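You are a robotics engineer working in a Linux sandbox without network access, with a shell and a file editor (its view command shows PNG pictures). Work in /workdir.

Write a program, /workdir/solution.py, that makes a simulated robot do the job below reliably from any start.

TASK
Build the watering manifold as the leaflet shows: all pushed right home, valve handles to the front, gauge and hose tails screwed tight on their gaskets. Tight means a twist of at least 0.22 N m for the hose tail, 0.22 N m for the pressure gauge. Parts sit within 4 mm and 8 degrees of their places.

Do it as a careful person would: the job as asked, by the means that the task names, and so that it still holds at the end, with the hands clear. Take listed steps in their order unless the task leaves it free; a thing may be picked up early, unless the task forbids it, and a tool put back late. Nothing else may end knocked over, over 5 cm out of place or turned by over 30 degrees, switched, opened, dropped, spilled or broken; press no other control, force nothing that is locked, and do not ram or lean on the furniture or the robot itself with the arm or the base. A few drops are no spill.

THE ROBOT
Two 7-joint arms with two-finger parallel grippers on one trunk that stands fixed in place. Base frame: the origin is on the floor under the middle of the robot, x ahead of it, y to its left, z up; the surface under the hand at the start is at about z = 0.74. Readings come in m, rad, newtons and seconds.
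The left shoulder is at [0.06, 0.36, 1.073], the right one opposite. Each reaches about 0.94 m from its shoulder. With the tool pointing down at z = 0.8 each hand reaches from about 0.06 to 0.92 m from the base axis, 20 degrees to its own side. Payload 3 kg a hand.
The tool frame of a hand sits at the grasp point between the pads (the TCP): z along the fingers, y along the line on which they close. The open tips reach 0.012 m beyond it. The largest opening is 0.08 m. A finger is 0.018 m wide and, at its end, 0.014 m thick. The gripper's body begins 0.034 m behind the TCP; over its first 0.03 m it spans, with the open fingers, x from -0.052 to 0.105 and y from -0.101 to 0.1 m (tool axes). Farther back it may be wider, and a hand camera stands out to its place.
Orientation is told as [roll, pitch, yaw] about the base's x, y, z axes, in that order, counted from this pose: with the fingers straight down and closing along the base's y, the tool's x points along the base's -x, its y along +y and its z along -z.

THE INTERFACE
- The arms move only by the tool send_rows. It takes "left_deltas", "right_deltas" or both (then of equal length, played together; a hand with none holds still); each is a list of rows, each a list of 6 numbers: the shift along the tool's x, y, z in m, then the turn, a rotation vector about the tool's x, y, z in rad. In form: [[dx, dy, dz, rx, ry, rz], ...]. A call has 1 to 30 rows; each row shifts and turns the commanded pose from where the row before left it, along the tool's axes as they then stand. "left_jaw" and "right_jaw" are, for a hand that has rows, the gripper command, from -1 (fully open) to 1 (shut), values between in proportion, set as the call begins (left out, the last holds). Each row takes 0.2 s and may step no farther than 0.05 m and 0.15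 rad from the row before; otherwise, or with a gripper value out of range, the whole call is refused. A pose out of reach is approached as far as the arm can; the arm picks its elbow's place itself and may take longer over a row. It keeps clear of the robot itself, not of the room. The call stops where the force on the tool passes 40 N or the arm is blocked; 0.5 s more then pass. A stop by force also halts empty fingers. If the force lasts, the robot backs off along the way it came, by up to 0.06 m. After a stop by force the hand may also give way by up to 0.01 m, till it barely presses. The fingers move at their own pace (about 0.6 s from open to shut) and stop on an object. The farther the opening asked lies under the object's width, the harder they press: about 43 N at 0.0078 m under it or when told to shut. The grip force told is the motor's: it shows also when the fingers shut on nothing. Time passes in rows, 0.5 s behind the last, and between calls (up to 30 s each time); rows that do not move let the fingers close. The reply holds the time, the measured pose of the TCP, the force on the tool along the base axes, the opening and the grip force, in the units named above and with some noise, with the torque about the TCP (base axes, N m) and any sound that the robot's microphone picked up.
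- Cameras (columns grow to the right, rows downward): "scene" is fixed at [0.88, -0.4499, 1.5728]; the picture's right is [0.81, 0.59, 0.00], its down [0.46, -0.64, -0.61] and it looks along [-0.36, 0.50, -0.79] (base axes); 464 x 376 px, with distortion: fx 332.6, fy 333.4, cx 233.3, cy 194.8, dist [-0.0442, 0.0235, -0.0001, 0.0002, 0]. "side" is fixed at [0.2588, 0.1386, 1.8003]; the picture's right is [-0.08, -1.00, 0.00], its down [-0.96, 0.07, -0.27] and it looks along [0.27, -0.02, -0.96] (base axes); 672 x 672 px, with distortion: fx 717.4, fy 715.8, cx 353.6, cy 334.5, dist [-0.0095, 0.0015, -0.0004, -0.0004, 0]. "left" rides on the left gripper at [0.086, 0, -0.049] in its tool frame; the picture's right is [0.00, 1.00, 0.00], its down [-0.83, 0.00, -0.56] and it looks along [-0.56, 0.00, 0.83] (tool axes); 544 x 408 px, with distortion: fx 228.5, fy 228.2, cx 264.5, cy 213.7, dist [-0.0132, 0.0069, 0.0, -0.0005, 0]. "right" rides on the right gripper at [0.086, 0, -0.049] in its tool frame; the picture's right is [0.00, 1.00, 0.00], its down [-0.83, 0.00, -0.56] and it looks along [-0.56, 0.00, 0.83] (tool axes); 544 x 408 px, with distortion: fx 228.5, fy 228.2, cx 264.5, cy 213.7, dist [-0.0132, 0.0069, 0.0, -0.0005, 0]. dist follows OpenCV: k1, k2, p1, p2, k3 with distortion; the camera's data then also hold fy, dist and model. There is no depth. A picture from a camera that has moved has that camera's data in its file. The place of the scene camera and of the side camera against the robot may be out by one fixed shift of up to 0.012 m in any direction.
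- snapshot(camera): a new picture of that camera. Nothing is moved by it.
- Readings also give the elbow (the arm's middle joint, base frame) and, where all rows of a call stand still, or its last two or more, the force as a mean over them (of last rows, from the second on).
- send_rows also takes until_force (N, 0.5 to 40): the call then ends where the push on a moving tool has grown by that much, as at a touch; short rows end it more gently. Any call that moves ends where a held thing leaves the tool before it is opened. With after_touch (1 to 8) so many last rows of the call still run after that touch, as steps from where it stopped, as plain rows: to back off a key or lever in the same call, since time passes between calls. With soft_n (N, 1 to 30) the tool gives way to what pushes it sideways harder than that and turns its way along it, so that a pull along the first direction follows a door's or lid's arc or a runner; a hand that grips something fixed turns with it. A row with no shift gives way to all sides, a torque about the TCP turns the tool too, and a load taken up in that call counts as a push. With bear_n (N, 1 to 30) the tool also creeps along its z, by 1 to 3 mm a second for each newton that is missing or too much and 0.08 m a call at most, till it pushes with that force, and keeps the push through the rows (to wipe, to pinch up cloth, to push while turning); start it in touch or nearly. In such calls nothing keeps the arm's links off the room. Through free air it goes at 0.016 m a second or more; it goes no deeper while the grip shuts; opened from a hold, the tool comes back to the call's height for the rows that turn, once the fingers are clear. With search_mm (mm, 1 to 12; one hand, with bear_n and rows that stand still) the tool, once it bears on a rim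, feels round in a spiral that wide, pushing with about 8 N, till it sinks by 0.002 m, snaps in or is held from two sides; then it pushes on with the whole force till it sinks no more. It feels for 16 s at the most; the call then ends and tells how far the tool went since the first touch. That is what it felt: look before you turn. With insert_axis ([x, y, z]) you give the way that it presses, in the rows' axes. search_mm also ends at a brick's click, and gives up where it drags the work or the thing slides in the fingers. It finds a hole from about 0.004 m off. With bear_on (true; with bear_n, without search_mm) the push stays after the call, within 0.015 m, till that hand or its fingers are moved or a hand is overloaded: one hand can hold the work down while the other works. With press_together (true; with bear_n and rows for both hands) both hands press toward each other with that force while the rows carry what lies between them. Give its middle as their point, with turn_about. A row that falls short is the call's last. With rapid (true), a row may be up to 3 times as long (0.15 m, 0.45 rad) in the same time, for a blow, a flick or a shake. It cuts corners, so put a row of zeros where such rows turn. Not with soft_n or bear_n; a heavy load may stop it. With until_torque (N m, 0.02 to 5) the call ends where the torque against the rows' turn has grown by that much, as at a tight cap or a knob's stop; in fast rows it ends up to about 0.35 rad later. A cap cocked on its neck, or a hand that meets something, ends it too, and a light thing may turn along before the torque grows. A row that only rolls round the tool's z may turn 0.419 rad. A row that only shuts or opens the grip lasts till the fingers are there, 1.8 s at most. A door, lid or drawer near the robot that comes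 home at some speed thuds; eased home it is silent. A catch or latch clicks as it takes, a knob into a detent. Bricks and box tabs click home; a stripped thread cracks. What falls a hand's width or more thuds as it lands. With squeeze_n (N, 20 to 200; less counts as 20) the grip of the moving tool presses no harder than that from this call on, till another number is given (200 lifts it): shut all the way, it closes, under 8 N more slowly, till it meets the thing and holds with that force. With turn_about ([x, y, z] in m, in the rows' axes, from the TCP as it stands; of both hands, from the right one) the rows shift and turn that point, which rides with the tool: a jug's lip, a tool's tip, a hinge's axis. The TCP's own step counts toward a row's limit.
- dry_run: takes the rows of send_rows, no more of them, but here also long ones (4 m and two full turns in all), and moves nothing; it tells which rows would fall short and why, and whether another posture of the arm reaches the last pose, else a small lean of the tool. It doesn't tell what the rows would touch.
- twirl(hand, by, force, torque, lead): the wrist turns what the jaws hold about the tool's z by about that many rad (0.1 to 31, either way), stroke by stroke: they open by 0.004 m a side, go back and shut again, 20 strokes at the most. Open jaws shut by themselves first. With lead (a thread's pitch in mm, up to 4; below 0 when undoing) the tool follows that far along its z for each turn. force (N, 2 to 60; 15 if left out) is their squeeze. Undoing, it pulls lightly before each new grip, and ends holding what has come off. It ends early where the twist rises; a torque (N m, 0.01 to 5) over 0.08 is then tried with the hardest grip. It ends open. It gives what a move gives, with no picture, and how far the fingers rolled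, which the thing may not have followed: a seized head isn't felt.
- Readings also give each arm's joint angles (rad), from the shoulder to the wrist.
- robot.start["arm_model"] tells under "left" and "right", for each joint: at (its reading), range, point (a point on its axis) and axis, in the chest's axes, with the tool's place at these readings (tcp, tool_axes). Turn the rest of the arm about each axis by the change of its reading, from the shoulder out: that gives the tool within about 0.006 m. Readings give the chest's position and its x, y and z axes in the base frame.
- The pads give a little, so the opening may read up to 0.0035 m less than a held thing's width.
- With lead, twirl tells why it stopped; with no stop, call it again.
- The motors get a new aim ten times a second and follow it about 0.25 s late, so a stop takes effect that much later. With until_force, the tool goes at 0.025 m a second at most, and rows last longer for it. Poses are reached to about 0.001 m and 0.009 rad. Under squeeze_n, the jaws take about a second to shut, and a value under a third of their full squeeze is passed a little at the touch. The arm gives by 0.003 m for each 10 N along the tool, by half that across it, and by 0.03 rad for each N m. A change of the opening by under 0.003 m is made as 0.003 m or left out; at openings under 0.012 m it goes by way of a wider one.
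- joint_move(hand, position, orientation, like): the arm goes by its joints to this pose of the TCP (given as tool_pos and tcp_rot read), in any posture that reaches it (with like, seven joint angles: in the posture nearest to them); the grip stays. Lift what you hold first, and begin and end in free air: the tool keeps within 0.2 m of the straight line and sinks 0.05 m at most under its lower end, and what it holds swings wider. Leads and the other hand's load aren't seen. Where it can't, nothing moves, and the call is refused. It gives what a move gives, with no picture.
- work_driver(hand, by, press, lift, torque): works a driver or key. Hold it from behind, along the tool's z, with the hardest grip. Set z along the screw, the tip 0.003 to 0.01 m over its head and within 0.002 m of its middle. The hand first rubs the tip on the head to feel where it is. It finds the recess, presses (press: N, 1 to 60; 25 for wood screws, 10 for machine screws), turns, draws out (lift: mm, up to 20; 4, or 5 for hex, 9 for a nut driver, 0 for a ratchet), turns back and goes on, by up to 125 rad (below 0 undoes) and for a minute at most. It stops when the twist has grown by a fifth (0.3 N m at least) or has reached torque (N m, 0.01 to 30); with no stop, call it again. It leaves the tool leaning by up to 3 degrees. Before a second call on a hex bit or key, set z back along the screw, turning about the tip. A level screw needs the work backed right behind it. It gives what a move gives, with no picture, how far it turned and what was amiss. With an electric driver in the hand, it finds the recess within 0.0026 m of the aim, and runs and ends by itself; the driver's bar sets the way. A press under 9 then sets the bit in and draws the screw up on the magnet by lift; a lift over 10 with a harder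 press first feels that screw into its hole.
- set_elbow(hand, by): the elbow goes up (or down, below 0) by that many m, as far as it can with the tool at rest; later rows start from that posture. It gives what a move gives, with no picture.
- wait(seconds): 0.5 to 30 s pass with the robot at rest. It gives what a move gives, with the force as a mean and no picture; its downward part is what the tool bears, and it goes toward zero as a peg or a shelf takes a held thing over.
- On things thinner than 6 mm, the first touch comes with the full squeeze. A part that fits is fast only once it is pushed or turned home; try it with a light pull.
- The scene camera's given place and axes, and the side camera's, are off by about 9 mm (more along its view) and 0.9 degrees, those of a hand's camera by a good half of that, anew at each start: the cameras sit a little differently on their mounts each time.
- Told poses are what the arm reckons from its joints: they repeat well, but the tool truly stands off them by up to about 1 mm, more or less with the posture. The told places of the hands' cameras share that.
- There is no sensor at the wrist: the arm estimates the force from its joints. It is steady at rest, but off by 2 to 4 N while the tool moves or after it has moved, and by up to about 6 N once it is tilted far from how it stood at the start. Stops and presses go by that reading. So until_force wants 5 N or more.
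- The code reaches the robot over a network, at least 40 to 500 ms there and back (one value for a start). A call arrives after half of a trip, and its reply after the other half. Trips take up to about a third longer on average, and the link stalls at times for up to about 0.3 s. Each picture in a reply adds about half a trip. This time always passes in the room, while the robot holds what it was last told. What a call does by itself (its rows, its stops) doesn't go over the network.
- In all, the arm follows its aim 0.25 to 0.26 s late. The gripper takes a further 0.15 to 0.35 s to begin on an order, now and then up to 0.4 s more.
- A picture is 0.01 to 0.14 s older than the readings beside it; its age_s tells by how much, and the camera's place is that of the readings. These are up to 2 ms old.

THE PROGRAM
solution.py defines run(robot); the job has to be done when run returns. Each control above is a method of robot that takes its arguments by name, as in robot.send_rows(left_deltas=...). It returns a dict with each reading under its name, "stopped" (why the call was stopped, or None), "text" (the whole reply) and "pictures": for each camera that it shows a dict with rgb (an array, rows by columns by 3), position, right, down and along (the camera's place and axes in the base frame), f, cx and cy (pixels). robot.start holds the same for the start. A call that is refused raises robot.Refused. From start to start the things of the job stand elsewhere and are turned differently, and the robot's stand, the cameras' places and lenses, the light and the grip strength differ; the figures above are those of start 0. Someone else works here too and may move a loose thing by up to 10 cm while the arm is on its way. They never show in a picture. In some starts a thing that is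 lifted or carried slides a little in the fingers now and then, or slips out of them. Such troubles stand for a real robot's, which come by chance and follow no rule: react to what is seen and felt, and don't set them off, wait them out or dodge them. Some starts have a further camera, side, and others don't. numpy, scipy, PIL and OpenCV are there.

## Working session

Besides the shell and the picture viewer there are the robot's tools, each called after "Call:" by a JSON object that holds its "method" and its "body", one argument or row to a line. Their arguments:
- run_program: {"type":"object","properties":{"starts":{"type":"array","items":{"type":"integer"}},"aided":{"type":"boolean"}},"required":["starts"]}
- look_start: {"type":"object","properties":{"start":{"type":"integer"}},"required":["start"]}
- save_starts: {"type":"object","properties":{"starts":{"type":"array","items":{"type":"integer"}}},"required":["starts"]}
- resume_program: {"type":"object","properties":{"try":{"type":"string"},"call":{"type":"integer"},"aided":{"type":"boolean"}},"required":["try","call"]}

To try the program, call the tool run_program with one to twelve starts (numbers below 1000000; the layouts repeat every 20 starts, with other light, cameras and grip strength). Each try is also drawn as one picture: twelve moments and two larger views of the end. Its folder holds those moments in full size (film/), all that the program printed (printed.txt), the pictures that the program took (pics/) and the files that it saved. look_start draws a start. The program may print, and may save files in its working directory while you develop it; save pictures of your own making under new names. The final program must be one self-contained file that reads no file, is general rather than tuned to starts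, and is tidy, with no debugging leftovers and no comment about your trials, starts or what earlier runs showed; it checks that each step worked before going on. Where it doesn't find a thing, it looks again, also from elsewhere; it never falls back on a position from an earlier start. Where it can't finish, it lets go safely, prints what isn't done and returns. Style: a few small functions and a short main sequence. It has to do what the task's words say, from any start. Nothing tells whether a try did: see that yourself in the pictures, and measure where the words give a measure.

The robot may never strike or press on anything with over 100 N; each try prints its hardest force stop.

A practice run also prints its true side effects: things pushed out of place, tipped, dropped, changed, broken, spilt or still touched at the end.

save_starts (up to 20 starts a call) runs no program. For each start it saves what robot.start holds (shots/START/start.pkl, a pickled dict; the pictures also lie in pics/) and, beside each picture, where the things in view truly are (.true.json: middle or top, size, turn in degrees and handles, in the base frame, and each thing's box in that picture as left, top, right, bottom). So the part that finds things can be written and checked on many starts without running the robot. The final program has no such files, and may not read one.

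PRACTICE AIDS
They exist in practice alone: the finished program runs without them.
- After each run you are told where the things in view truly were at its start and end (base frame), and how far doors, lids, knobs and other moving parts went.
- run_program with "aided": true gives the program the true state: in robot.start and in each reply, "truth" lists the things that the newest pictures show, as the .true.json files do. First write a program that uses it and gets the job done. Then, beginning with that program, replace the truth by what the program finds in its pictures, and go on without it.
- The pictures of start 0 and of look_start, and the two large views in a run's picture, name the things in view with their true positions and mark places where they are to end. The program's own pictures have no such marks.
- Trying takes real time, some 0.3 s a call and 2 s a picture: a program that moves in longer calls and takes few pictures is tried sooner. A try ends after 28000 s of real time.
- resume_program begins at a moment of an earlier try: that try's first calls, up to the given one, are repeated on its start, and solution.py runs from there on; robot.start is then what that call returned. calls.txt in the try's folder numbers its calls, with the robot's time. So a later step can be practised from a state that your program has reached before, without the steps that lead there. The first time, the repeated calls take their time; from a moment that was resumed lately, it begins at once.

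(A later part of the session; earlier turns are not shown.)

```bash
cd /workdir; cat src/i_work.py src/j_main.py
```

```text
# ---------------------------------------------------------------- handling the parts

def take(bench, plan):
    """Goes to a part, looks at it from close by, closes on it and lifts it, unless it is on its stem already."""
    arm, thing = plan.arm, plan.thing
    travel(bench, arm, (thing.pose @ plan.grip).moved(UP * 0.06), plan.opening)
    view = arm.look()
    check_unmoved(bench, view)
    locate(thing, view)
    arm.move((thing.pose @ plan.grip).moved(UP * 0.045))
    arm.move(thing.pose @ plan.grip, 0.005, until_force=10)
    (pinch if thing.name == 'gasket' else grasp)(plan)
    arm.load = plan
    if not thing.mounted:
        arm.move(arm.aim.moved(UP * 0.02), 0.005)


def grasp(plan):
    """Grips a rigid part, and notes how it looks in the hand."""
    arm, thing = plan.arm, plan.thing
    for _ in range(3):
        arm.jaws(0)
        if arm.read('grip_force') > 10:
            break
    if not plan.holds():
        raise Trouble(f'the fingers did not close on the {thing.name}')
    plan.grip = thing.pose.inverse() @ arm.pose
    plan.seeming, _ = in_hand(arm.look(), plan, np.zeros(4), (0.002, 0.002, 0.002, 0.02))


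def reach_round(plan):
    """Centres the fingers on a gasket, with their tips well past it, or else just off what it lies on."""
    arm, ring = plan.arm, plan.thing
    pose = ring.pose @ plan.grip
    arm.settle(pose)
    sink = (ring.pose.pos - pose.pos) @ pose.axis - KINDS['gasket'].height
    if sink > 0.002:
        arm.try_move(pose @ frame(z=sink), 0.002, until_force=6)
        plan.grip = plan.grip @ frame(z=(arm.pose.pos - pose.pos) @ pose.axis - 0.0004)
        arm.settle(ring.pose @ plan.grip)


def pinch(plan):
    """Lifts a gasket, held so lightly that it stays round and does not creep out.

    The jaws move in whole millimetres from where they stand, so after a firm grip, going off and back leaves a light one.
    """
    reach_round(plan)
    arm, pose = plan.arm, plan.thing.pose @ plan.grip
    for asked in ((0.032, 0.032, 0.033, 0.031) if kind(plan.thing) is KINDS['gasket'] else (0.035, 0.034, 0.033)) * 2:
        arm.move(pose, opening=0.04)
        width = arm.jaws(asked)
        if arm.read('grip_force') > 2:
            arm.jaws(width + 0.005)
            arm.jaws(width)
        if 0.5 < steady_grip(arm) < 1.7:
            arm.try_move(pose.moved(UP * 0.014), 0.002)
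            slide = gasket_slide(arm.look(), plan)
            if slide < 0.003:
                return
            arm.try_move(pose.moved(UP * min(slide, 0.014)), 0.002)  # sets it down again without pressing on it
            break
    raise Trouble('the gasket could not be held lightly')


def steady_grip(arm):
    forces = []
    for _ in range(3):
        arm.call('wait', seconds=0.5)
        forces.append(arm.read('grip_force'))
    return np.mean(forces)


def let_go(arm):
    """Opens the fingers and lifts them off the part."""
    arm.jaws(min(arm.read('width') + PLAY, OPEN))
    arm.load = None
    arm.move(arm.aim.moved(UP * 0.05), 0.01)


def put_down(bench, plan):
    """Sets the held part on the table."""
    travel(bench, plan.arm, plan.seat(0.03))
    plan.arm.try_move(plan.seat(), 0.005, until_force=8)
    let_go(plan.arm)
    plan.thing.pose = frame(*plan.goal.pos[:2], TABLE, plan.goal.yaw) if 0.01 < plan.goal.tilt < 0.7 else plan.goal


def shift_aside(bench, things, busy=()):
    """Moves the first of those things that can be moved to a free spot, if need be anyhow, or else a neighbour."""
    def distance(part):
        return min((np.linalg.norm(part.middle - thing.middle) for thing in things), default=np.inf)

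    movable = [part for part in sorted(bench.loose(), key=distance) if not part.mounted and kind(part) != KINDS['gasket']]
    choices = [(thing, thing.vague) for thing in things if thing in movable]
    choices += [(thing, not anyhow) for thing, anyhow in choices if thing.pose.tilt > 1 and thing.name != 'gasket']
    choices += [(part, part.vague) for part in movable if part not in things and distance(part) < 0.12]
    for thing, anyhow in choices:
        plan = plan_aside(bench, thing, busy, anyhow)
        if plan:
            take(bench, plan)
            put_down(bench, plan)
            return survey(bench) if anyhow or thing.vague else None
    raise Trouble('nothing can be shifted to make room')


def arrange(bench, name, home, arms, pitches=PITCHES):
    """A plan for bringing such a part home. What prevents that is moved first: a neighbour, or the part itself."""
    mounted = [thing for thing in bench.loose(name) if thing.mounted]
    goals = [home] if mounted or 'valve' in name else [home @ spin for spin in SPINS]
    for _ in range(7):
        things = mounted or bench.loose(name)
        if not things:
            raise Trouble(f'no {name} is in sight')
        standing = [thing for thing in things if thing.pose.tilt < home.tilt + 0.3 and not thing.vague]
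        plan = best_plan(bench, arms, standing, goals, home.axis, pitches)
        in_the_way = blockers(bench, plan.poses(), plan.opening, but=plan.thing) if plan else []
        if plan and not in_the_way:
            return plan
        shift_aside(bench, in_the_way + things, plan.poses() if plan else ())
    raise Trouble(f'there is no way to bring the {name} to its place')


def bring(bench, plan):
    """Carries the part to the stem that takes it."""
    travel(bench, plan.arm, plan.seat(kind(plan.thing).depth + 0.025))


def line_up(plan, stem):
    """Looks at the held part and the stem, and holds the one just before the other."""
    view = plan.arm.look()
    ring = plan.thing.name == 'gasket'
    if np.isinf(gasket_slide(view, plan)) if ring else not plan.holds():
        raise Trouble(f'the {plan.thing.name} is no longer held as it was taken')
    if not ring:
        check_grip(view, plan)
    plan.goal = plan.goal.moved(misplacement(stem, plan.goal, view))
    plan.arm.settle(plan.seat(kind(plan.thing).depth + 0.003))


def feel_in(plan, slack, force):
    """Slides the part on; if it is stopped more than slack from its seat, it feels round for the opening."""
    arm = plan.arm
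    arm.try_move(plan.seat(0.002), 0.004, until_force=7)
    if plan.gap() > slack:
        arm.follow([arm.aim] * 2, bear_n=force, search_mm=5, insert_axis=(-plan.way @ arm.aim.rot).tolist())


def confirm(plan, home):
    """Looks whether the part sits in its place, and if so counts it as fitted."""
    seen = sighting(plan.thing.name, plan.goal, [plan.arm.look()])
    if not seen or not in_place(seen, plan.goal):
        raise Trouble(f'the {plan.thing.name} is not seen in its place')
    plan.thing.pose, plan.thing.mounted, plan.thing.fitted = home, True, True


def in_place(thing, home):
    turned = abs(wrap(thing.pose.yaw - home.yaw)) if 'valve' in thing.name else 0
    return np.linalg.norm(thing.pose.pos - home.pos) < 0.004 and turned < deg(5)


def push_on(bench, name, home, stem):
    """Fits a part that is pushed home."""
    plan = arrange(bench, name, home, bench.arms)
    take(bench, plan)
    for _ in range(2):
        if plan.thing.mounted:
            plan.arm.move(plan.seat(plan.gap()))
        else:
            bring(bench, plan)
            line_up(plan, stem)
            feel_in(plan, 0.008, 20)
        plan.arm.try_move(plan.seat(-0.02), 0.002, until_force=25)
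        if plan.gap() < 0.01:
            let_go(plan.arm)
            return confirm(plan, home)
        plan.arm.move(plan.seat(kind(plan.thing).depth + 0.01), 0.005)
    raise Trouble(f'the {name} does not go home')


def lay_gasket(bench, name, home, stem):
    """Puts a gasket over the spigot and strokes it down."""
    ring = next((ring for ring in bench.loose(name) if ring.mounted), None)
    if not ring:
        plan = arrange(bench, name, home, bench.arms, deg([0, -10, 10]))
        take(bench, plan)
        bring(bench, plan)
        line_up(plan, stem)
        plan.arm.move(plan.seat(max(0.011 - plan.grip.pos[2], 0.001)), 0.001)
        let_go(plan.arm)
        if not stroke_down(bench, plan.arm, plan.goal, stem):
            raise Trouble('the gasket is not on the spigot')
        ring = plan.thing
    ring.pose, ring.mounted, ring.fitted = home, True, True


def feel_for_gasket(bench, name, home, stem):
    """Feels whether a gasket has stayed on the spigot, and strokes it down. Returns it, or None."""
    arm = bench.arms[int(home.pos[1] < 0)]
    travel(bench, arm, hand(home.pos + UP * 0.06))
    stayed = stroke_down(bench, arm, home.moved(misplacement(stem, home, arm.look())), stem)
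    return Thing(name, home, mounted=True) if stayed else None


def stroke_down(bench, arm, home, stem):
    """Runs the fingertips down beside the spigot till, crosswise, they get as low as a flat gasket lets them.

    Tells whether there is a gasket: without one they get lower still.
    """
    top = home.pos + UP * 0.014
    yaws = bench.fixtures[0].pose.yaw + deg([45, -45])  # on these sides a finger does not meet a valve's handle
    yaws = [*sorted(yaws, key=lambda yaw: abs(np.cos(yaw - (arm.aim @ DOWN).yaw))), yaws.mean()]
    poses = [hand(top, yaw) for yaw in yaws]
    poses = list(itertools.compress(poses, np.isfinite(costs(arm, poses, UP, hand_boxes(0.045), [bench.points([stem])]))))
    flat = set()
    for pose in poses * 4:
        arm.move(pose.moved(UP * 0.025), opening=0.029)
        arm.settle(pose.moved(UP * 0.018))
        arm.try_move(pose.moved(-UP * 0.006), 0.002, until_force=6)
        gap = arm.pose.pos[2] - top[2]
        let_go(arm)
        flat = flat | {pose} if gap < 0.002 else set()
        if gap < -0.0022 or flat >= set(poses[:2]):
            return gap >= -0.0022
    raise Trouble('the gasket does not lie flat')


def choose_twirlers(bench, stem, nut):
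    """The arms that may twirl the nut because the other one can hold the stem well; parts in its way are moved.

    If the nut is on the stem from an earlier go, the arms take turns.
    """
    started = any(part.mounted for part in bench.loose(nut.name))
    for _ in range(4):
        for arm in bench.arms:
            park(bench, arm)
        ways = [hold_path(bench, arm, stem, nut) for arm in bench.arms]
        least, path = min(ways, key=lambda way: way[0])
        limit = SHIFT_COST if started else min(least + 0.8, SHIFT_COST)
        twirlers = [bench.other(arm) for arm, (cost, _) in zip(bench.arms, ways) if cost < limit]
        if twirlers:
            return [twirlers[bench.surveys % len(twirlers)]] if started else twirlers
        if path:
            shift_aside(bench, blockers(bench, path, holding_width(stem)), path)
    raise Trouble(f'no hand can hold the {stem.name}')


@contextmanager
def holding(bench, arm, stem, nut):
    """Holds the stem for the time being. The hand comes and goes while the other one is out of its way."""
    other, passed = bench.other(arm), []
    park(bench, other)
    cost, path = hold_path(bench, arm, stem, nut)
    if cost >= SHIFT_COST:
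        raise Trouble(f'the {arm.name} hand cannot get at the {stem.name}')
    travel(bench, arm, path[0], holding_width(stem))
    try:
        for pose in path[1:]:
            passed.append(arm.aim)
            arm.move(pose, 0.01 + 0.2 * apart(pose, path[-1]))
        arm.settle(path[-1])
        if arm.jaws(0) < 0.006:
            raise Trouble(f'the fingers did not close on the {stem.name}')
        arm.busy = True
        yield
    finally:
        with suppress(Trouble):
            if not other.load:
                let_go(other)
            park(bench, other)
        arm.busy = False
        arm.jaws(holding_width(stem))
        for pose in reversed(passed):
            arm.try_move(pose, 0.02)


def screw_on(bench, name, home, stem):
    """Fits a part with a nut: one hand twirls it tight while the other keeps the stem from turning along."""
    plan = arrange(bench, name, home, choose_twirlers(bench, stem, Thing(name, home)), PITCHES[:1])
    arm, stopped = plan.arm, ''
    if not plan.thing.mounted:
        take(bench, plan)
    with holding(bench, bench.other(arm), stem, Thing(name, home)):
        if plan.thing.mounted:
            take(bench, plan)
        else:
            bring(bench, plan)
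            line_up(plan, stem)
        arm.load = None  # the thread takes the nut at the first touch, so it is never drawn back
        if plan.gap() > 0.008:
            feel_in(plan, 0.0095, 8)
        for _ in range(6):
            stopped = stopped or arm.call('twirl', hand=arm.name, by=9.5, force=20, torque=0.3, lead=1.8)
        if 'rose to the torque' not in stopped or plan.gap() > 0.005:
            raise Trouble(f'the {name} did not get tight')
        let_go(arm)
        confirm(plan, home)
# ---------------------------------------------------------------- the job

def free_hands(bench):
    """Puts what is still held back where it was taken, and lifts both hands."""
    for arm in bench.arms:
        plan = arm.load
        with suppress(Trouble):
            if plan and not plan.thing.mounted:
                if apart(arm.pose, plan.seat()) < 0.05:
                    arm.move(plan.seat(0.05), 0.005)
                put_down(bench, replace(plan, goal=plan.thing.pose, way=UP))
        with suppress(Trouble):
            let_go(arm)
            arm.move(arm.aim.raised(1.0))


def persist(bench, what, *steps):
    """Does the last of the steps. If it fails, frees the hands and does them all, a few times over."""
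    for attempt in range(12):
        try:
            for step in steps if attempt else steps[-1:]:
                step()
            return
        except Trouble as trouble:
            print(f'{what}: {trouble}')
            free_hands(bench)
    raise Trouble(what)


def fit(bench, name, place):
    """Fits one part. After a mishap it first finds out whether the part has stayed on its stem, and where all else is."""
    home = bench.fixtures[0].pose @ place
    stems = [part for part in bench.parts if part.fitted and part.name != 'gasket'
             and np.linalg.norm((part.pose.pos - home.pos)[:2]) < 0.02]
    stem = max(stems, key=lambda part: part.pose.pos[2], default=bench.fixtures[0])
    work = {'gasket': lay_gasket, 'hose tail': screw_on, 'gauge': screw_on}.get(name, push_on)

    def take_stock():
        stayed = (feel_for_gasket if name == 'gasket' else look_at_stem)(bench, name, home, stem)
        bench.parts = [part for part in bench.parts if part.fitted or not part.mounted] + ([stayed] if stayed else [])
        survey(bench)

    persist(bench, f'fitting the {name}', take_stock, lambda: work(bench, name, home, stem))


def run(robot):
    bench = Bench(robot)
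    try:
        persist(bench, 'finding the parts', lambda: survey(bench))
        for name, place in LEAFLET:
            fit(bench, name, place)
    except Trouble as trouble:
        print(f'not done: {trouble}, and what comes after it')
    for arm in bench.arms:
        with suppress(Trouble):
            park(bench, arm)
```

```bash
cd /workdir; ls runs | tail -8; cat dev/ev.sh; dev/ev.sh 069_start37 170 | tail -50
```

```text
068_start37
068_start38
068_start39
068_start40
069_start23
069_start37
069_start38
069_start39
#!/bin/bash
# events of a run
grep -E "STEP|DROP|GIVEUP|^fitting|^finding|survey|shift_aside|40 N|USED|CRASH|NOT SEEN.*confirm|confirm.*NOT" /workdir/runs/$1/full.txt | awk '/STEP/{s=$0;next} {if(s){print s; s=""} print}' | sed -E 's/the (left|right) hand did not get there/\1/; s/; the commanded pose.*//; s/stopped in row [0-9]+ \((left|right) hand\): //; s/ +/ /g; s/yaws [-0-9]+ [-0-9]+//' | sed -E "s/(, )?'hose tail \[[^']*t11[12] [^']*'//g" | grep -v "TEST DROP" | cut -c1-${2:-210}
 72 #43 survey 17 [] v10
 161 #85 STEP 2 riser
fitting the riser: the part has slipped out of the left hand
 224 #126 survey 17 [] v32
 778 #509 STEP 13 hose tail
fitting the hose tail: the part has slipped out of the right hand
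 847 #553 survey 16 [] v86
 908 #579 v98 held hose tail [-0.1 -0.1 0. 0.1] 0.22 [ 0.1 0.1 2.4 -1.9] 0.64 USED true-nominal(tool) [ 1.1 -1.1 2. ] t0 F23.8
1053 #599 STEP 14 hose tail
1065 #602 shift_aside hose tail left tilt 112>25 cost 1.9 tilts 54 31  [370.9 39.7 762.5] -> [ 393. -169.8 748.1]
fitting the hose tail: the part has slipped out of the left hand
1134 #645 survey 16 [] v104
1153 #647 shift_aside hose tail left tilt 112>25 cost 1.8 tilts 55 31  [ 399.4 -119. 762.5] -> [ 435.4 -246.8 748.1]
fitting the hose tail: the hose tail is not seen where it should be
1251 #701 survey 16 [] v119
1460 #747 STEP 15 hose tail
fitting the hose tail: no hose tail is in sight
1521 #781 survey 16 [] v135
fitting the hose tail: no hose tail is in sight
1590 #814 survey 16 [] v147
fitting the hose tail: no hose tail is in sight
1656 #847 survey 16 [] v159
fitting the hose tail: no hose tail is in sight
1729 #883 survey 16 [] v171
fitting the hose tail: no hose tail is in sight
1799 #916 survey 16 [] v183
fitting the hose tail: no hose tail is in sight
1869 #949 survey 16 [] v195
fitting the hose tail: no hose tail is in sight
1936 #982 survey 16 [] v207
fitting the hose tail: no hose tail is in sight
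2006 #1015 survey 16 [] v219
fitting the hose tail: no hose tail is in sight
2070 #1048 survey 16 [] v231
fitting the hose tail: no hose tail is in sight
2136 #1081 survey 16 [] v243
fitting the hose tail: no hose tail is in sight
2198 #1114 survey 16 [] v255
fitting the hose tail: no hose tail is in sight
```

```bash
cd /workdir; cat src/f_bench.py; cat dev/hook.py
```

```text
# ---------------------------------------------------------------- the table and what stands on it

# The parts in the leaflet's order, each with its place on the manifold.
LEAFLET = [('stop end', frame(y=-0.194, z=0.036, yaw=deg(-90), pitch=deg(90))),
           *[('riser', frame(y=y, z=0.055)) for y in SOCKETS],
           *[(name, frame(y=y, z=0.101, yaw=np.pi)) for name, y in zip((*VALVES, 'adaptor'), SOCKETS)],
           *[('gasket', frame(y=y, z=z)) for y, z in zip(SOCKETS, (0.165, 0.165, 0.165, 0.139))],
           *[('hose tail', frame(y=y, z=0.1665)) for y in SOCKETS[:3]],
           ('gauge', frame(y=SOCKETS[3], z=0.1405))]
DULL = ('adaptor', 'stop end', 'gasket')
SURE, LIKELY = 1.8, 1.5  # ratings of a guess


class Bench:
    """The two arms and what is known about the table: its fixtures, the parts, and clutter that is in the way."""

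    def __init__(self, robot):
        readings = dict(robot.start)
        self.arms = [Arm(robot, name, readings) for name in ('left', 'right')]
        self.fixtures, self.parts, self.surveys, self.calibrated = [], [], 0, False
        self.clutter = self.spots = np.zeros((0, 3))

    def other(self, arm):
        return self.arms[arm is self.arms[0]]

    def loose(self, name=None):
        return [part for part in self.parts if not part.fitted and name in (None, part.name)]

    def points(self, without=()):
        """Points on everything that a hand could touch."""
        return np.vstack([self.clutter] + [thing.skin for thing in self.fixtures + self.parts if thing not in without])

    def find_fixtures(self, evidence, known=()):
        """Finds the manifold, unless it is known, and the strip of pegs, roughly."""
        found = list(known)
        for name, yaws in (('manifold', range(-20, 21, 2)), ('peg strip', range(-90, 90, 4)))[len(found):]:
            _, thing = next(evidence.candidates(name, [frame(z=TABLE, yaw=deg(yaw)) for yaw in yaws], found), (0, None))
            if thing is None:
                raise Trouble(f'the {name} is not in sight')
            found.append(thing)
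        self.fixtures = found

    def doubts(self, evidence):
        """No part is sought out of reach, and few lie off the table or on a large thing such as the leaflet."""
        fixed = evidence.near(np.vstack([thing.skin for thing in self.fixtures]), 0.03)
        large = distance_transform_edt(~(evidence.bare | fixed)) * evidence.CELL > 0.04
        large[:, [0, -1]] = ~evidence.bare[:, [0, -1]]
        reached = evidence.near(np.array([arm.linkage.points[0] for arm in self.arms]), 0.8)
        return 0.3 * evidence.near(evidence.ground[large], 0.06) + ~reached

    def find_parts(self, evidence, views):
        """Finds the loose parts: gaskets on their pegs, then parts on the table, on a board or leaning, bright ones first."""
        rings = [Thing('gasket', self.fixtures[1].pose @ peg) for peg in PEGS]
        self.parts = [part for part in self.parts if part.mounted] + [ring for ring in rings if darkness(ring, views) > 0.4]
        wanted = Counter(name for name, _ in LEAFLET) - Counter(part.name for part in self.parts)
        evidence.doubt, guesses = self.doubts(evidence), []
        for (level, leaning), dull in itertools.product(((0, False), (0.01, False), (0.003, True)), (False, True)):
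            names = [name for name, count in wanted.items() if count and dull == (name in DULL)]
            for name in names:
                guesses += search(name, wanted[name], evidence, views, self.fixtures + self.parts, level, leaning)
            for rating, thing in sorted(guesses, key=lambda guess: -guess[0]):
                enough = LIKELY if leaning and thing.name in names else SURE
                if rating > enough and wanted[thing.name] and not any(overlap(thing, part) for part in self.parts):
                    thing.vague = rating < SURE and thing.pose.tilt > 0.1 and thing.name != 'gasket'
                    wanted[thing.name] -= 1
                    self.parts.append(thing)

    def map_table(self, evidence):
        """Notes the spots of bare table. Whatever else hides the table is clutter, as tall as a leaning leaflet."""
        ground, empty, bare = evidence.ground, evidence.empty, evidence.bare
        self.spots, self.clutter = ground[distance_transform_edt(bare) * evidence.CELL > 0.05][::7], np.zeros((0, 3))
        hidden = np.maximum.accumulate(bare, axis=0) & ~bare & ~evidence.near(self.points(), 0.03)
        hidden = cv2.morphologyEx(hidden.astype(np.uint8), cv2.MORPH_OPEN, np.ones((5, 5)))
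        slope = 0.05 + 1.8 * cv2.dilate(np.cumsum(hidden, axis=0) * evidence.CELL, np.ones((1, 21)))
        heights = hidden * np.where(empty.any(0), empty.argmax(0) * evidence.CELL + 0.01, np.minimum(slope, 0.28))
        shell = [(heights > z) & (cv2.erode(heights, np.ones((7, 7))) < z + 0.012) for z in np.arange(24) * 0.012]
        self.clutter = np.vstack([ground[::3, ::3][layer[::3, ::3]] + UP * k * 0.012 for k, layer in enumerate(shell)])


def darkness(ring, views):
    """How much darker a gasket's place is than the wood beside it, in the median view."""
    angles = np.arange(24) * np.pi / 12
    circle = np.c_[np.cos(angles), np.sin(angles), 0 * angles]
    shares = []
    for view in views:
        if view.shows(ring.pose @ (circle * 0.02)).all():
            own, peg = [np.median(view.sample(view.rgb, view.project(ring.pose @ (circle * radius + UP * 0.001))))
                        for radius in (0.015, 0.006)]
            shares.append(1 - own / max(peg, 1))
    return np.median(shares) if shares else 0
import pickle,sys,time,traceback
np.set_printoptions(precision=1,suppress=True,linewidth=220)
LOG=[]; G={'truth':None,'bench':None,'verbose':True}
OUT=open('full.txt','w')
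def print(*a,_p=print):
    _p(*a,file=OUT,flush=True); t=' '.join(map(str,a))
    if t.startswith(('not done','CRASH')) or 'END real' in t or 'GIVEUP' in t: _p(t[:200])
def P(*a): print('%4.0f'%(G['bench'].arms[0].readings['t'] if G['bench'] else 0),'#%d'%G.get('calls',0),*a)
def caller(n=2): return sys._getframe(n).f_code.co_name
def rv(r): return np.degrees(Rotation.from_matrix(r).as_rotvec())
TN={'riser':'white riser','red valve':'red outlet valve','blue valve':'blue outlet valve','yellow valve':'yellow outlet valve','adaptor':'threaded adaptor','stop end':'grey stop end','hose tail':'hose tail','gasket':'black gasket','gauge':'pressure gauge'}
def true(name,near):
    T=[t for t in G['truth'] or [] if t['name']==TN.get(name)]
    if not T: return ''
    t=min(T,key=lambda t:np.linalg.norm(np.array(t['centre'])-near)); return 'true %s y%d t%d'%(t['centre'],t['yaw'],t['tilt'])
def short(t): return 'UNTIL' if 'changed by as much as was asked' in t else t.replace('; the commanded pose is now the measured one','')[:150]
class Spy:
    def __init__(s,r): s.r=r; s.start=r.start; s.Refused=r.Refused
    def __getattr__(s,n):
        def f(**k):
            r=getattr(s.r,n)(**k); G['calls']=G.get('calls',0)+1
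            if n=='snapshot': G['truth']=r.get('truth')
            elif n not in ('dry_run','wait') and (r.get('stopped') or n!='send_rows' or 'search_mm' in k or r.get('sound') or 'microphone' in r['text'] or 'heard' in r['text']):
                h=k.get('hand') or ('left' if 'left_deltas' in k else 'right')
                P('   ',n,h,np.array(r[h+'_tool_pos'])*1000,'F',r[h+'_wrist_force'],'w',r[h+'_width'],short(r.get('stopped') or ''),{a:b for a,b in r.items() if not a.startswith(('left_','right_','chest','text','truth','pictures','stopped','stops so','left joints','right joints')) and a!='t'} or '')
            return r
        return f
_look=Arm.look
def look(s):
    v=_look(s); ok,png=cv2.imencode('.png',v.picture['rgb'])
    v.index=len(LOG); LOG.append(dict(tag=caller(),cam=s.name,pic={k:x for k,x in v.picture.items() if k!='rgb'},png=png,pose=(v.tool.pos,v.tool.rot),opening=v.opening,mount=s.camera.mount,green=s.camera.green,truth=G['truth'],fits=[])); return v
Arm.look=look
_fol=Arm.follow
def follow(s,poses,opening=None,**o):
    a=s.aim; r=_fol(s,poses,opening,**o)
    if not r and not s.readings['stopped']: P('    SHORT',caller(),caller(3),caller(4),len(poses),'from',a.pos*1000,'to',poses[-1].pos*1000,'err',(s.pose.pos-poses[-1].pos)*1000,rv(s.pose.rot@poses[-1].rot.T),'F',s.read('wrist_force'),'w',s.read('width'),'q',s.read('joint angles'))
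    return r
Arm.follow=follow
_fit=fit_edges
def fit_edges(*a,**k):
    r=_fit(*a,**k); G['met']=r[1]; G.setdefault('fits',[]).append(r); return r
_locate=locate
def locate(thing,view):
    p=thing.pose; who=caller()
    try: _locate(thing,view)
    finally:
        q=thing.pose; LOG[view.index]['fits'].append((thing.name,q.pos,q.rot))
        P('  v%d'%view.index,who,thing.name,'met %.2f'%G['met'],q.pos*1000,'d',(q.pos-p.pos)*1000,rv(q.rot@p.rot.T),true(thing.name,thing.middle))
_mis=misplacement
def misplacement(stem,home,view):
    r=_mis(stem,home,view); P('  v%d'%view.index,'misplacement',stem.name,'met %.2f'%G['met'],r*1000,true(stem.name,stem.middle)); return r
_cg=check_grip
def check_grip(view,plan):
    g=plan.grip; G['fits']=[]; thing=plan.thing
    try: _cg(view,plan)
    finally:
        q=view.tool@plan.grip.inverse(); p=view.tool@g.inverse(); LOG[view.index]['fits'].append((thing.name,q.pos,q.rot))
        T=[t for t in G['truth'] or [] if t['name']==TN[thing.name]]; c=p@CENTRE[thing.name.split()[-1]]; e=''
        if T:
            t=min(T,key=lambda t:np.linalg.norm(np.array(t['centre'])-c)); e='true-nominal(tool) %s t%d'%((np.array(t['centre'])-c)@view.tool.rot*1000,t['tilt'])
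        P('  v%d'%view.index,'held',thing.name,*['%s %.2f'%((v-plan.seeming)*[1000,1000,1000,57],m) for v,m in (G['fits'][0],max(G['fits'],key=lambda f:f[1]))],'USED' if plan.grip is not g else '',e,'F%.1f'%plan.arm.read('grip_force'))
CENTRE={'end':[0,0,0.0138],'riser':[0,0,0.035],'valve':[0.0105,0,0.038],'adaptor':[0,0,0.025],'gasket':[0,0,0],'tail':[0,0,0.0213],'gauge':[0,0,0.022]}
_si=sighting
def sighting(name,home,views):
    G['fits']=[]; r=_si(name,home,views); t=r or Thing(name,home); LOG[views[0].index]['fits'].append((name,t.pose.pos,t.pose.rot))
    P('  v%d'%views[0].index,caller(),name,'SEEN' if r else 'NOT SEEN','met %.2f like %.2f'%(max(m for v,m in G['fits']),likeness(t,views)),'d',(t.pose.pos-home.pos)*1000,rv(t.pose.rot@home.rot.T),true(name,t.middle)); return r
_lg=let_go
def let_go(arm):
    if arm.load: P('    let go gap %.1f'%(arm.load.gap()*1000),caller())
    _lg(arm)
_take=take
def take(bench,plan):
    a=plan.thing.pose@plan.grip; b=plan.goal@plan.grip
    P(G.pop('who',None) or caller(),plan.thing.name,plan.arm.name,'ANYHOW'*(plan.opening==OPEN),'tilt %d>%d'%(np.degrees(plan.thing.pose.tilt),np.degrees(plan.goal.tilt)),'cost %.1f'%plan.cost,'tilts %d %d'%(180-np.degrees(a.tilt),180-np.degrees(b.tilt)),'yaws %d %d'%(np.degrees((a@DOWN).yaw),np.degrees((b@DOWN).yaw)),plan.thing.pose.pos*1000,'->',plan.goal.pos*1000)
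    _take(bench,plan); P('    held w %.4f f %.1f'%(plan.arm.read('width'),plan.arm.read('grip_force')))
_gs=gasket_slide
def gasket_slide(view,plan):
    r=_gs(view,plan); P('  v%d'%view.index,'ring slide %.0f'%(r*1000),'w %.4f F %.1f'%(plan.arm.read('width'),G['sg'])); return r
_sg=steady_grip
def steady_grip(arm):
    G['sg']=_sg(arm)
    if not 0.5<G['sg']<1.7: P('      pinch w %.4f F %.1f'%(arm.read('width'),G['sg']))
    return G['sg']
_cal=calibrate
def calibrate(arm,views,things):
    m=_cal(arm,views,things); P('cal',arm.name,len(views),'met %.2f'%m,arm.camera.mount*1000,things[0].pose.pos*1000); return m
_survey=survey
def survey(bench):
    G['bench']=bench; _survey(bench); P('survey',len(bench.parts),['%s %s t%d %s'%(p.name,p.middle*1000,np.degrees(p.pose.tilt),true(p.name,p.middle)) for p in bench.loose() if abs(np.degrees(p.pose.tilt)-112)>0.01 if p.pose.tilt>0.03 or abs(p.pose.pos[2]-(0.7607 if p.name=='gasket' else 0.74))>0.001],'v%d'%(len(LOG)-10))
_fit1=fit
def fit(bench,name,place):
    pickle.dump(state(bench),open('state%02d.pkl'%sum(p.fitted for p in bench.parts),'wb')); P('STEP',sum(p.fitted for p in bench.parts),name)
    _fit1(bench,name,place)
def state(b):
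    return dict(calls=G['calls'],fix=[(t.name,t.pose.pos,t.pose.rot) for t in b.fixtures],parts=[(t.name,t.pose.pos,t.pose.rot,t.fitted) for t in b.parts],clutter=b.clutter,spots=b.spots,cams=[(a.camera.mount,a.camera.green) for a in b.arms],model=b.arms[0].readings['arm_model'])
def restore(robot,path):
    d=pickle.load(open(path,'rb')); robot.start.setdefault('arm_model',d['model']); b=Bench(robot); G['bench']=b; G['calls']=d['calls']
    b.fixtures=[Thing(n,Pose(p,r)) for n,p,r in d['fix']]; b.parts=[Thing(n,Pose(p,r),f,f) for n,p,r,f in d['parts']]; b.clutter,b.spots=d['clutter'],d['spots']; b.surveys=1; b.calibrated=True
    for a,(m,g) in zip(b.arms,d['cams']): a.camera.mount,a.camera.green=m,g
    return b
main=run
def run(robot):
    t0=time.time()
    try: main(Spy(robot))
    except Exception as e: print('CRASH',repr(e)[:300],' < '.join('%s:%d'%(f.name,f.lineno) for f in traceback.extract_tb(e.__traceback__)[::-1]))
    finally: pickle.dump(LOG,open('log.pkl','wb')); P('END real %.0f'%(time.time()-t0))
```

```bash
cd /workdir; grep -n -A14 "STEP 13" runs/069_start37/full.txt | cut -c1-220; echo; grep -n -B14 -A3 "slipped" runs/069_start39/full.txt | cut -c1-220 | head -70
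```

```text
141: 778 #509 STEP 13 hose tail
142- 783 #511 screw_on hose tail right  tilt 0>0 cost 0.5 tilts 0 0 yaws 75 45 [326.4 -52.3 740. ] -> [567.4 192.7 906.5]
143- 788 #514   v82 take hose tail met 0.88 [325.6 -52.  740. ] d [-0.8  0.3  0. ] [0. 0. 0.] true [0.325, -0.053, 0.761] y-112 t0
144- 795 #519     held w 0.0347 f 23.8
145- 796 #521     send_rows right [ 440.6 -444.5  986.7] F [0.1, 0.1, 0.1] w 0.0 stopped in row 15 (right hand): the held thing left the tool {'heard': 'thud'}
146-fitting the hose tail: the part has slipped out of the right hand
147- 800 #522     send_rows left [ 328.7  559.4 1079.7] F [0.3, 1.9, 0.4] w 0.0608  {'heard': 'thud'}
148- 816 #532   v84 look_at_stem hose tail NOT SEEN met 0.36 like 0.00 d [0. 0. 0.] [0. 0. 0.] true [0.358, 0.023, 0.754] y-126 t112
149- 847 #553 survey 16 [] v86
150- 861 #555 screw_on hose tail right  tilt 0>0 cost 1.3 tilts 0 0 yaws 75 45 [ 332.  -146.8  740. ] -> [567.4 192.7 906.5]
151- 866 #558   v96 take hose tail met 0.85 [ 330.9 -146.5  740. ] d [-1.1  0.3  0. ] [0. 0. 0.] true [0.331, -0.147, 0.761] y-76 t0
152- 874 #563     held w 0.0344 f 23.9
153- 908 #579   v98 held hose tail [-0.1 -0.1  0.   0.1] 0.22 [ 0.1  0.1  2.4 -1.9] 0.64 USED true-nominal(tool) [ 1.1 -1.1  2. ] t0 F23.8
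154- 908 #579   v98 misplacement red valve met 0.57 [ 0.8  1.2 -0. ] true [0.557, 0.193, 0.879] y-89 t0
155- 913 #585     send_rows right [568.9 193.7 935.5] F [-0.9, 0.8, 1.4] w 0.0344 UNTIL 

169-1223 #628     twirl right [517.7 197.8 926.8] F [-1.1, 0.0, 0.6] w 0.054  {'fingers rolled': 9.495, 'strokes': 5}
170-1264 #629     twirl right [517.9 196.2 924.6] F [0.4, -1.0, 0.9] w 0.054 the twist at the wrist rose to the torque asked for {'fingers rolled': 7.156, 'strokes': 7}
171-1319 #632   v105 confirm hose tail SEEN met 0.80 like 0.82 d [-0.3 -0.6  0.7] [0.2 1.  0. ] true [0.519, 0.197, 0.928] y-115 t1
172-1333 #640 STEP 15 hose tail
173-1345 #643 shift_aside hose tail left  tilt 112>25 cost 1.9 tilts 54 31 yaws -74 -149 [277.   44.5 762.5] -> [304.7 -87.  748.1]
174-1354 #646   v106 take hose tail met 0.66 [277.8  44.3 762.5] d [ 0.7 -0.2  0. ] [ 0.  -0.   1.5] true [0.283, 0.025, 0.754] y-73 t112
175-1361 #651     held w 0.0345 f 25.3
176-1368 #655     joint_move left [ 300.8  -88.4 1080.5] F [-2.4, -0.9, 0.7] w 0.0345  
177-1376 #658     let go gap 0.6 put_down
178-1379 #660 screw_on hose tail right  tilt 0>0 cost 0.9 tilts 0 0 yaws 45 45 [304.7 -87.  740. ] -> [518.2 103.2 906.5]
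179-1391 #665   v108 take hose tail met 0.35 [303.7 -85.8 740. ] d [-1.1  1.2  0. ] [0. 0. 0.] true [0.302, -0.088, 0.761] y31 t0
180-1398 #670     held w 0.0350 f 25.5
181-1428 #687     send_rows right [ 582.5 -240.3 1006.6] F [-0.1, -0.7, 0.3] w 0.0047 stopped in row 13 (right hand): the held thing left the tool {'heard': 'thud'}
182-1431 #688     send_rows right [ 582.2 -240.1 1006.5] F [-0.2, -1.5, 1.0] w 0.021  {'heard': 'thud, thud'}
183:fitting the hose tail: the part has slipped out of the right hand
184-1466 #707   v110 look_at_stem hose tail NOT SEEN met 0.39 like 0.00 d [0. 0. 0.] [0. 0. 0.] true [0.518, 0.198, 0.928] y-115 t0
185-1499 #728 survey 16 [] v112
186-fitting the hose tail: no hose tail is in sight
```

```bash
cd /workdir; for d in runs/04[7-9]* runs/05[89]* runs/06*; do [ -f $d/full.txt ] && grep -H -E "left the tool" $d/full.txt | sed -E 's/stopped in row ([0-9]+) \((left|right) hand\): /r\1 /; s/runs\///; s/\/full.txt//' | cut -c1-150; done | head -80
```

```text
047_start22: 173 #86     send_rows right [650.8  12.6 899.4] F [-2.0, 1.8, -0.4] w 0.0012 r3 the held thing left the tool 
047_start22:fitting the riser: the right hand did not get there: r3 the held thing left the tool; the commanded pose is now the measured one
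047_start22:1794 #901     send_rows right [527.4 -84.9 969.9] F [-1.0, 0.8, 0.1] w 0.0 r7 the held thing left the tool {'heard': 'thud'}
047_start22:fitting the hose tail: the right hand was stopped on its way: r7 the held thing left the tool; the commanded pose is now the measured one
058_start27: 383 #196     send_rows right [403.4 339.6 889.8] F [0.7, -1.2, -0.2] w 0.0 r3 the held thing left the tool 
058_start27:fitting the blue valve: the right hand did not get there: r3 the held thing left the tool; the commanded pose is now the measured one
064_start47: 701 #441     send_rows right [464.7 -73.6 765.9] F [1.2, -0.3, 1.2] w 0.0332 r1 the held thing left the tool 
067_start34: 111 #51     send_rows right [ 507.3 -299.   806.4] F [0.1, -0.5, -0.9] w 0.0337 r5 the held thing left the tool 
067_start34: 215 #105     send_rows right [ 506.6 -299.1  880.5] F [-0.9, 0.8, -1.4] w 0.0389 r2 the held thing left the tool 
067_start36: 504 #276     send_rows left [ 395.5 -163.4  871. ] F [-0.4, 0.3, 0.2] w 0.0272 r3 the held thing left the tool 
068_start37: 283 #158     send_rows left [676.8 262.7 924.4] F [-0.8, -0.7, -1.5] w 0.018 r3 the held thing left the tool 
068_start39: 279 #150     send_rows left [620.9 284.  898.7] F [-0.4, -0.5, 0.4] w 0.0 r3 the held thing left the tool 
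068_start39: 516 #273     send_rows left [558.1 449.  890.1] F [-1.1, -0.1, -0.2] w 0.026 r3 the held thing left the tool 
069_start23: 352 #188     send_rows left [588.7 350.4 902.3] F [0.7, -0.3, -0.6] w 0.0 r4 the held thing left the tool 
069_start37: 178 #94     send_rows left [493.7 445.1 900.5] F [1.0, 0.1, -0.2] w 0.0 r3 the held thing left the tool 
069_start37: 566 #356     send_rows left [457.8  81.3 765.3] F [0.4, 0.9, 0.5] w 0.0332 r1 the held thing left the tool 
069_start37: 573 #362     send_rows left [457.7  81.2 766.3] F [0.8, -1.1, -1.4] w 0.0329 r1 the held thing left the tool 
069_start37: 796 #521     send_rows right [ 440.6 -444.5  986.7] F [0.1, 0.1, 0.1] w 0.0 r15 the held thing left the tool {'heard': 'thud'}
069_start37:1086 #613     send_rows left [ 394.7 -175.  1080.1] F [0.3, -0.2, 1.0] w 0.0 r6 the held thing left the tool {'heard': 'thud'}
069_start38:1826 #758     send_rows left [ 608.   292.4 1017.3] F [2.1, 1.8, 0.2] w 0.026 r12 the held thing left the tool {'heard': 'thud'}
069_start39:1428 #687     send_rows right [ 582.5 -240.3 1006.6] F [-0.1, -0.7, 0.3] w 0.0047 r13 the held thing left the tool {'heard': 'thud'}
```

```bash
cd /workdir; for d in runs/066* runs/067* runs/068* runs/069*; do echo "$d $(grep -c 'shift_aside' $d/full.txt) shifts; loaded joint_move: $(grep joint_move $d/full.txt | grep -vE 'w 0.0(8|79|60|61)' | wc -l); all: $(grep -c joint_move $d/full.txt)"; done; grep -h -B3 joint_move runs/066*/full.txt runs/067*/full.txt runs/068*/full.txt runs/069*/full.txt | grep -E "SHORT|joint_move" | cut -c1-200 | head -50
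```

```text
runs/066_start29 1 shifts; loaded joint_move: 1; all: 1
runs/066_start30 2 shifts; loaded joint_move: 0; all: 0
runs/066_start31 3 shifts; loaded joint_move: 1; all: 1
runs/066_start32 2 shifts; loaded joint_move: 1; all: 1
runs/067_start33 2 shifts; loaded joint_move: 1; all: 1
runs/067_start34 5 shifts; loaded joint_move: 3; all: 3
runs/067_start35 2 shifts; loaded joint_move: 2; all: 2
runs/067_start36 3 shifts; loaded joint_move: 6; all: 6
runs/068_start37 0 shifts; loaded joint_move: 0; all: 1
runs/068_start38 4 shifts; loaded joint_move: 1; all: 2
runs/068_start39 3 shifts; loaded joint_move: 1; all: 2
runs/068_start40 1 shifts; loaded joint_move: 1; all: 1
runs/069_start23 2 shifts; loaded joint_move: 2; all: 2
runs/069_start37 2 shifts; loaded joint_move: 1; all: 2
runs/069_start38 4 shifts; loaded joint_move: 1; all: 1
runs/069_start39 2 shifts; loaded joint_move: 3; all: 4
1539 #646     joint_move left [ 330.2  560.1 1080.1] F [-1.6, 1.3, 1.3] w 0.0465  
 947 #502     joint_move right [ 330.4 -560.3 1079.8] F [0.3, 0.0, 0.1] w 0.0365  
1772 #626     joint_move left [ 330.3  559.7 1080.2] F [-0.1, 0.5, -2.2] w 0.0464  
 450 #228     SHORT swing cross park 20 from [567.8   3.2 949.9] to [ 330.  560. 1080.] err [-2.7 -1.3  3.4] [0.4 0.1 0.1] F [-0.8  1.8 -0.6] w 0.0562 q [-0.3 -0.7 -0.3  2.7 -0.2  1.2 -0.4]
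 452 #230     joint_move left [ 329.5  559.7 1080. ] F [0.6, -0.6, 0.6] w 0.0562  
 239 #115     joint_move right [ 598.2 -254.4 1079.9] F [-1.7, -1.8, -1.2] w 0.0479  
1687 #752     joint_move right [ 420.3  232.9 1079.9] F [-0.7, -1.3, -2.9] w 0.0479  
1730 #771     joint_move right [ 539.  -172.4 1080.2] F [0.2, -0.3, -0.2] w 0.0459  
 146 #59     SHORT swing cross park 31 from [ 315.9 -275.6  840. ] to [ 330.  560. 1080.] err [21.1 -9.9 -4.5] [ 1.2  0.9 -2.4] F [1.  0.5 0.1] w 0.0538 q [-0.3 -0.7 -0.2  2.7 -0.2  1.1 -0.5]
 148 #61     joint_move left [ 329.6  559.7 1080.3] F [1.1, 1.2, 0.3] w 0.0538  
1827 #795     joint_move left [ 406.  -290.8 1080.5] F [2.6, -0.8, 1.2] w 0.0347  
 280 #146     SHORT swing cross park 25 from [619.2 100.3 902. ] to [ 330. -560. 1080.] err [ 4.  -2.3 -1.7] [0.3 0.2 0.3] F [-0.1  1.2  0.7] w 0.0417 q [-0.5 -0.7 -0.1  2.7 -0.1  1.1 -0.6]
 282 #148     joint_move right [ 330.1 -560.1 1080.3] F [-1.2, 0.0, -0.1] w 0.0417  
 805 #468     joint_move left [ 522.4  183.1 1080.1] F [-0.9, 1.2, 0.2] w 0.0498  
1162 #632     joint_move right [ 330.1 -560.2 1080.5] F [-0.7, 0.2, 1.8] w 0.0356  
1194 #648     joint_move right [ 513.2   48.3 1079.6] F [-0.8, 0.3, 1.3] w 0.0356  
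1364 #687     joint_move right [ 330.  -559.9 1079.7] F [-0.7, 0.8, 3.9] w 0.0356  
1391 #701     joint_move left [ 380.6  -85.  1079.8] F [-1.7, 1.2, -0.3] w 0.0344  
 714 #375     joint_move left [ 329.7  560.2 1079.6] F [-0.5, -0.2, 0.8] w 0.08  
 902 #460     SHORT swing cross park 21 from [ 572.    46.7 1014.6] to [ 330. -560. 1080.] err [-3.8  1.7  2.2] [-0.3 -0.3 -0.4] F [0.5 0.4 1.6] w 0.0609 q [-0.2 -0.8 -0.4  2.7 -0.3  1.2 -0.4]
 904 #462     joint_move right [ 330.4 -560.  1080.3] F [0.5, -0.1, 2.0] w 0.0609  
1183 #613     SHORT swing cross travel 25 from [566.4 -47.  969.2] to [351. 702. 840.] err [-0.4 -1.  -5.4] [-0.8 -0.1  0. ] F [2.3 2.6 2.1] w 0.05 q [-0.4  0.6 -0.3  2.  -0.4  1.4 -0.5]
1186 #615     joint_move left [ 350.7  701.7 1079.9] F [1.5, 2.4, 1.8] w 0.05  
 503 #262     SHORT swing cross park 20 from [518.4   7.4 903.4] to [ 330. -560. 1080.] err [-0.8  1.8  3.9] [-0.3 -0.1  0.1] F [ 0.2 -1.2 -0.9] w 0.0418 q [-0.3 -0.7 -0.3  2.7 -0.2  1.2 -0.4]
 503 #264     joint_move right [ 329.8 -560.  1079.9] F [-1.0, -0.8, 0.2] w 0.0418  
 831 #426     joint_move left [ 330.2  559.8 1079.8] F [-0.3, -1.9, 1.4] w 0.08  
1061 #482     joint_move right [ 330.1 -560.1 1080.2] F [-1.6, -0.1, -2.1] w 0.0355  
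 548 #286     SHORT swing cross travel 24 from [ 329.  -559.4 1079.8] to [495.4  92.8 840. ] err [-3.7  1.6 -0.7] [-0.2 -0.1  0.1] F [ 1.6 -0.6 -0.7] w 0.052 q [ 0.6  0.6  0.2  1.9 -0.2  0.7  0.4]
 550 #288     joint_move right [ 495.    92.9 1079.7] F [0.7, -0.1, -0.3] w 0.052  
1255 #651     joint_move right [ 329.8 -560.  1079.7] F [2.7, 1.4, -0.4] w 0.0355  
1177 #659     joint_move left [ 437.1 -251.3 1080.5] F [-0.1, 0.6, 1.3] w 0.0353  
1712 #872     joint_move left [ 330.1  559.5 1080.2] F [2.5, 1.4, 1.5] w 0.0797  
2025 #838     joint_move right [ 330.2 -560.3 1080.1] F [-1.1, 0.9, 1.1] w 0.0639  
 124 #59     SHORT swing cross park 24 from [308.8 -94.8 839.6] to [ 330.  560. 1080.] err [ 2.3 -2.1  3.6] [ 0.1 -0.  -0.2] F [ 0.8 -1.2  0.6] w 0.054 q [-0.3 -0.7 -0.3  2.7 -0.2  1.2 -0.4]
 125 #61     joint_move left [ 330.1  559.7 1079.8] F [-1.0, -0.4, 1.8] w 0.054  
1052 #562     joint_move right [ 330.3 -560.1 1080.1] F [-0.3, 0.3, 0.2] w 0.0355  
1368 #655     joint_move left [ 300.8  -88.4 1080.5] F [-2.4, -0.9, 0.7] w 0.0345  
1867 #890     joint_move left [ 330.1  559.7 1079.7] F [-1.4, -1.4, 0.9] w 0.0795  
```

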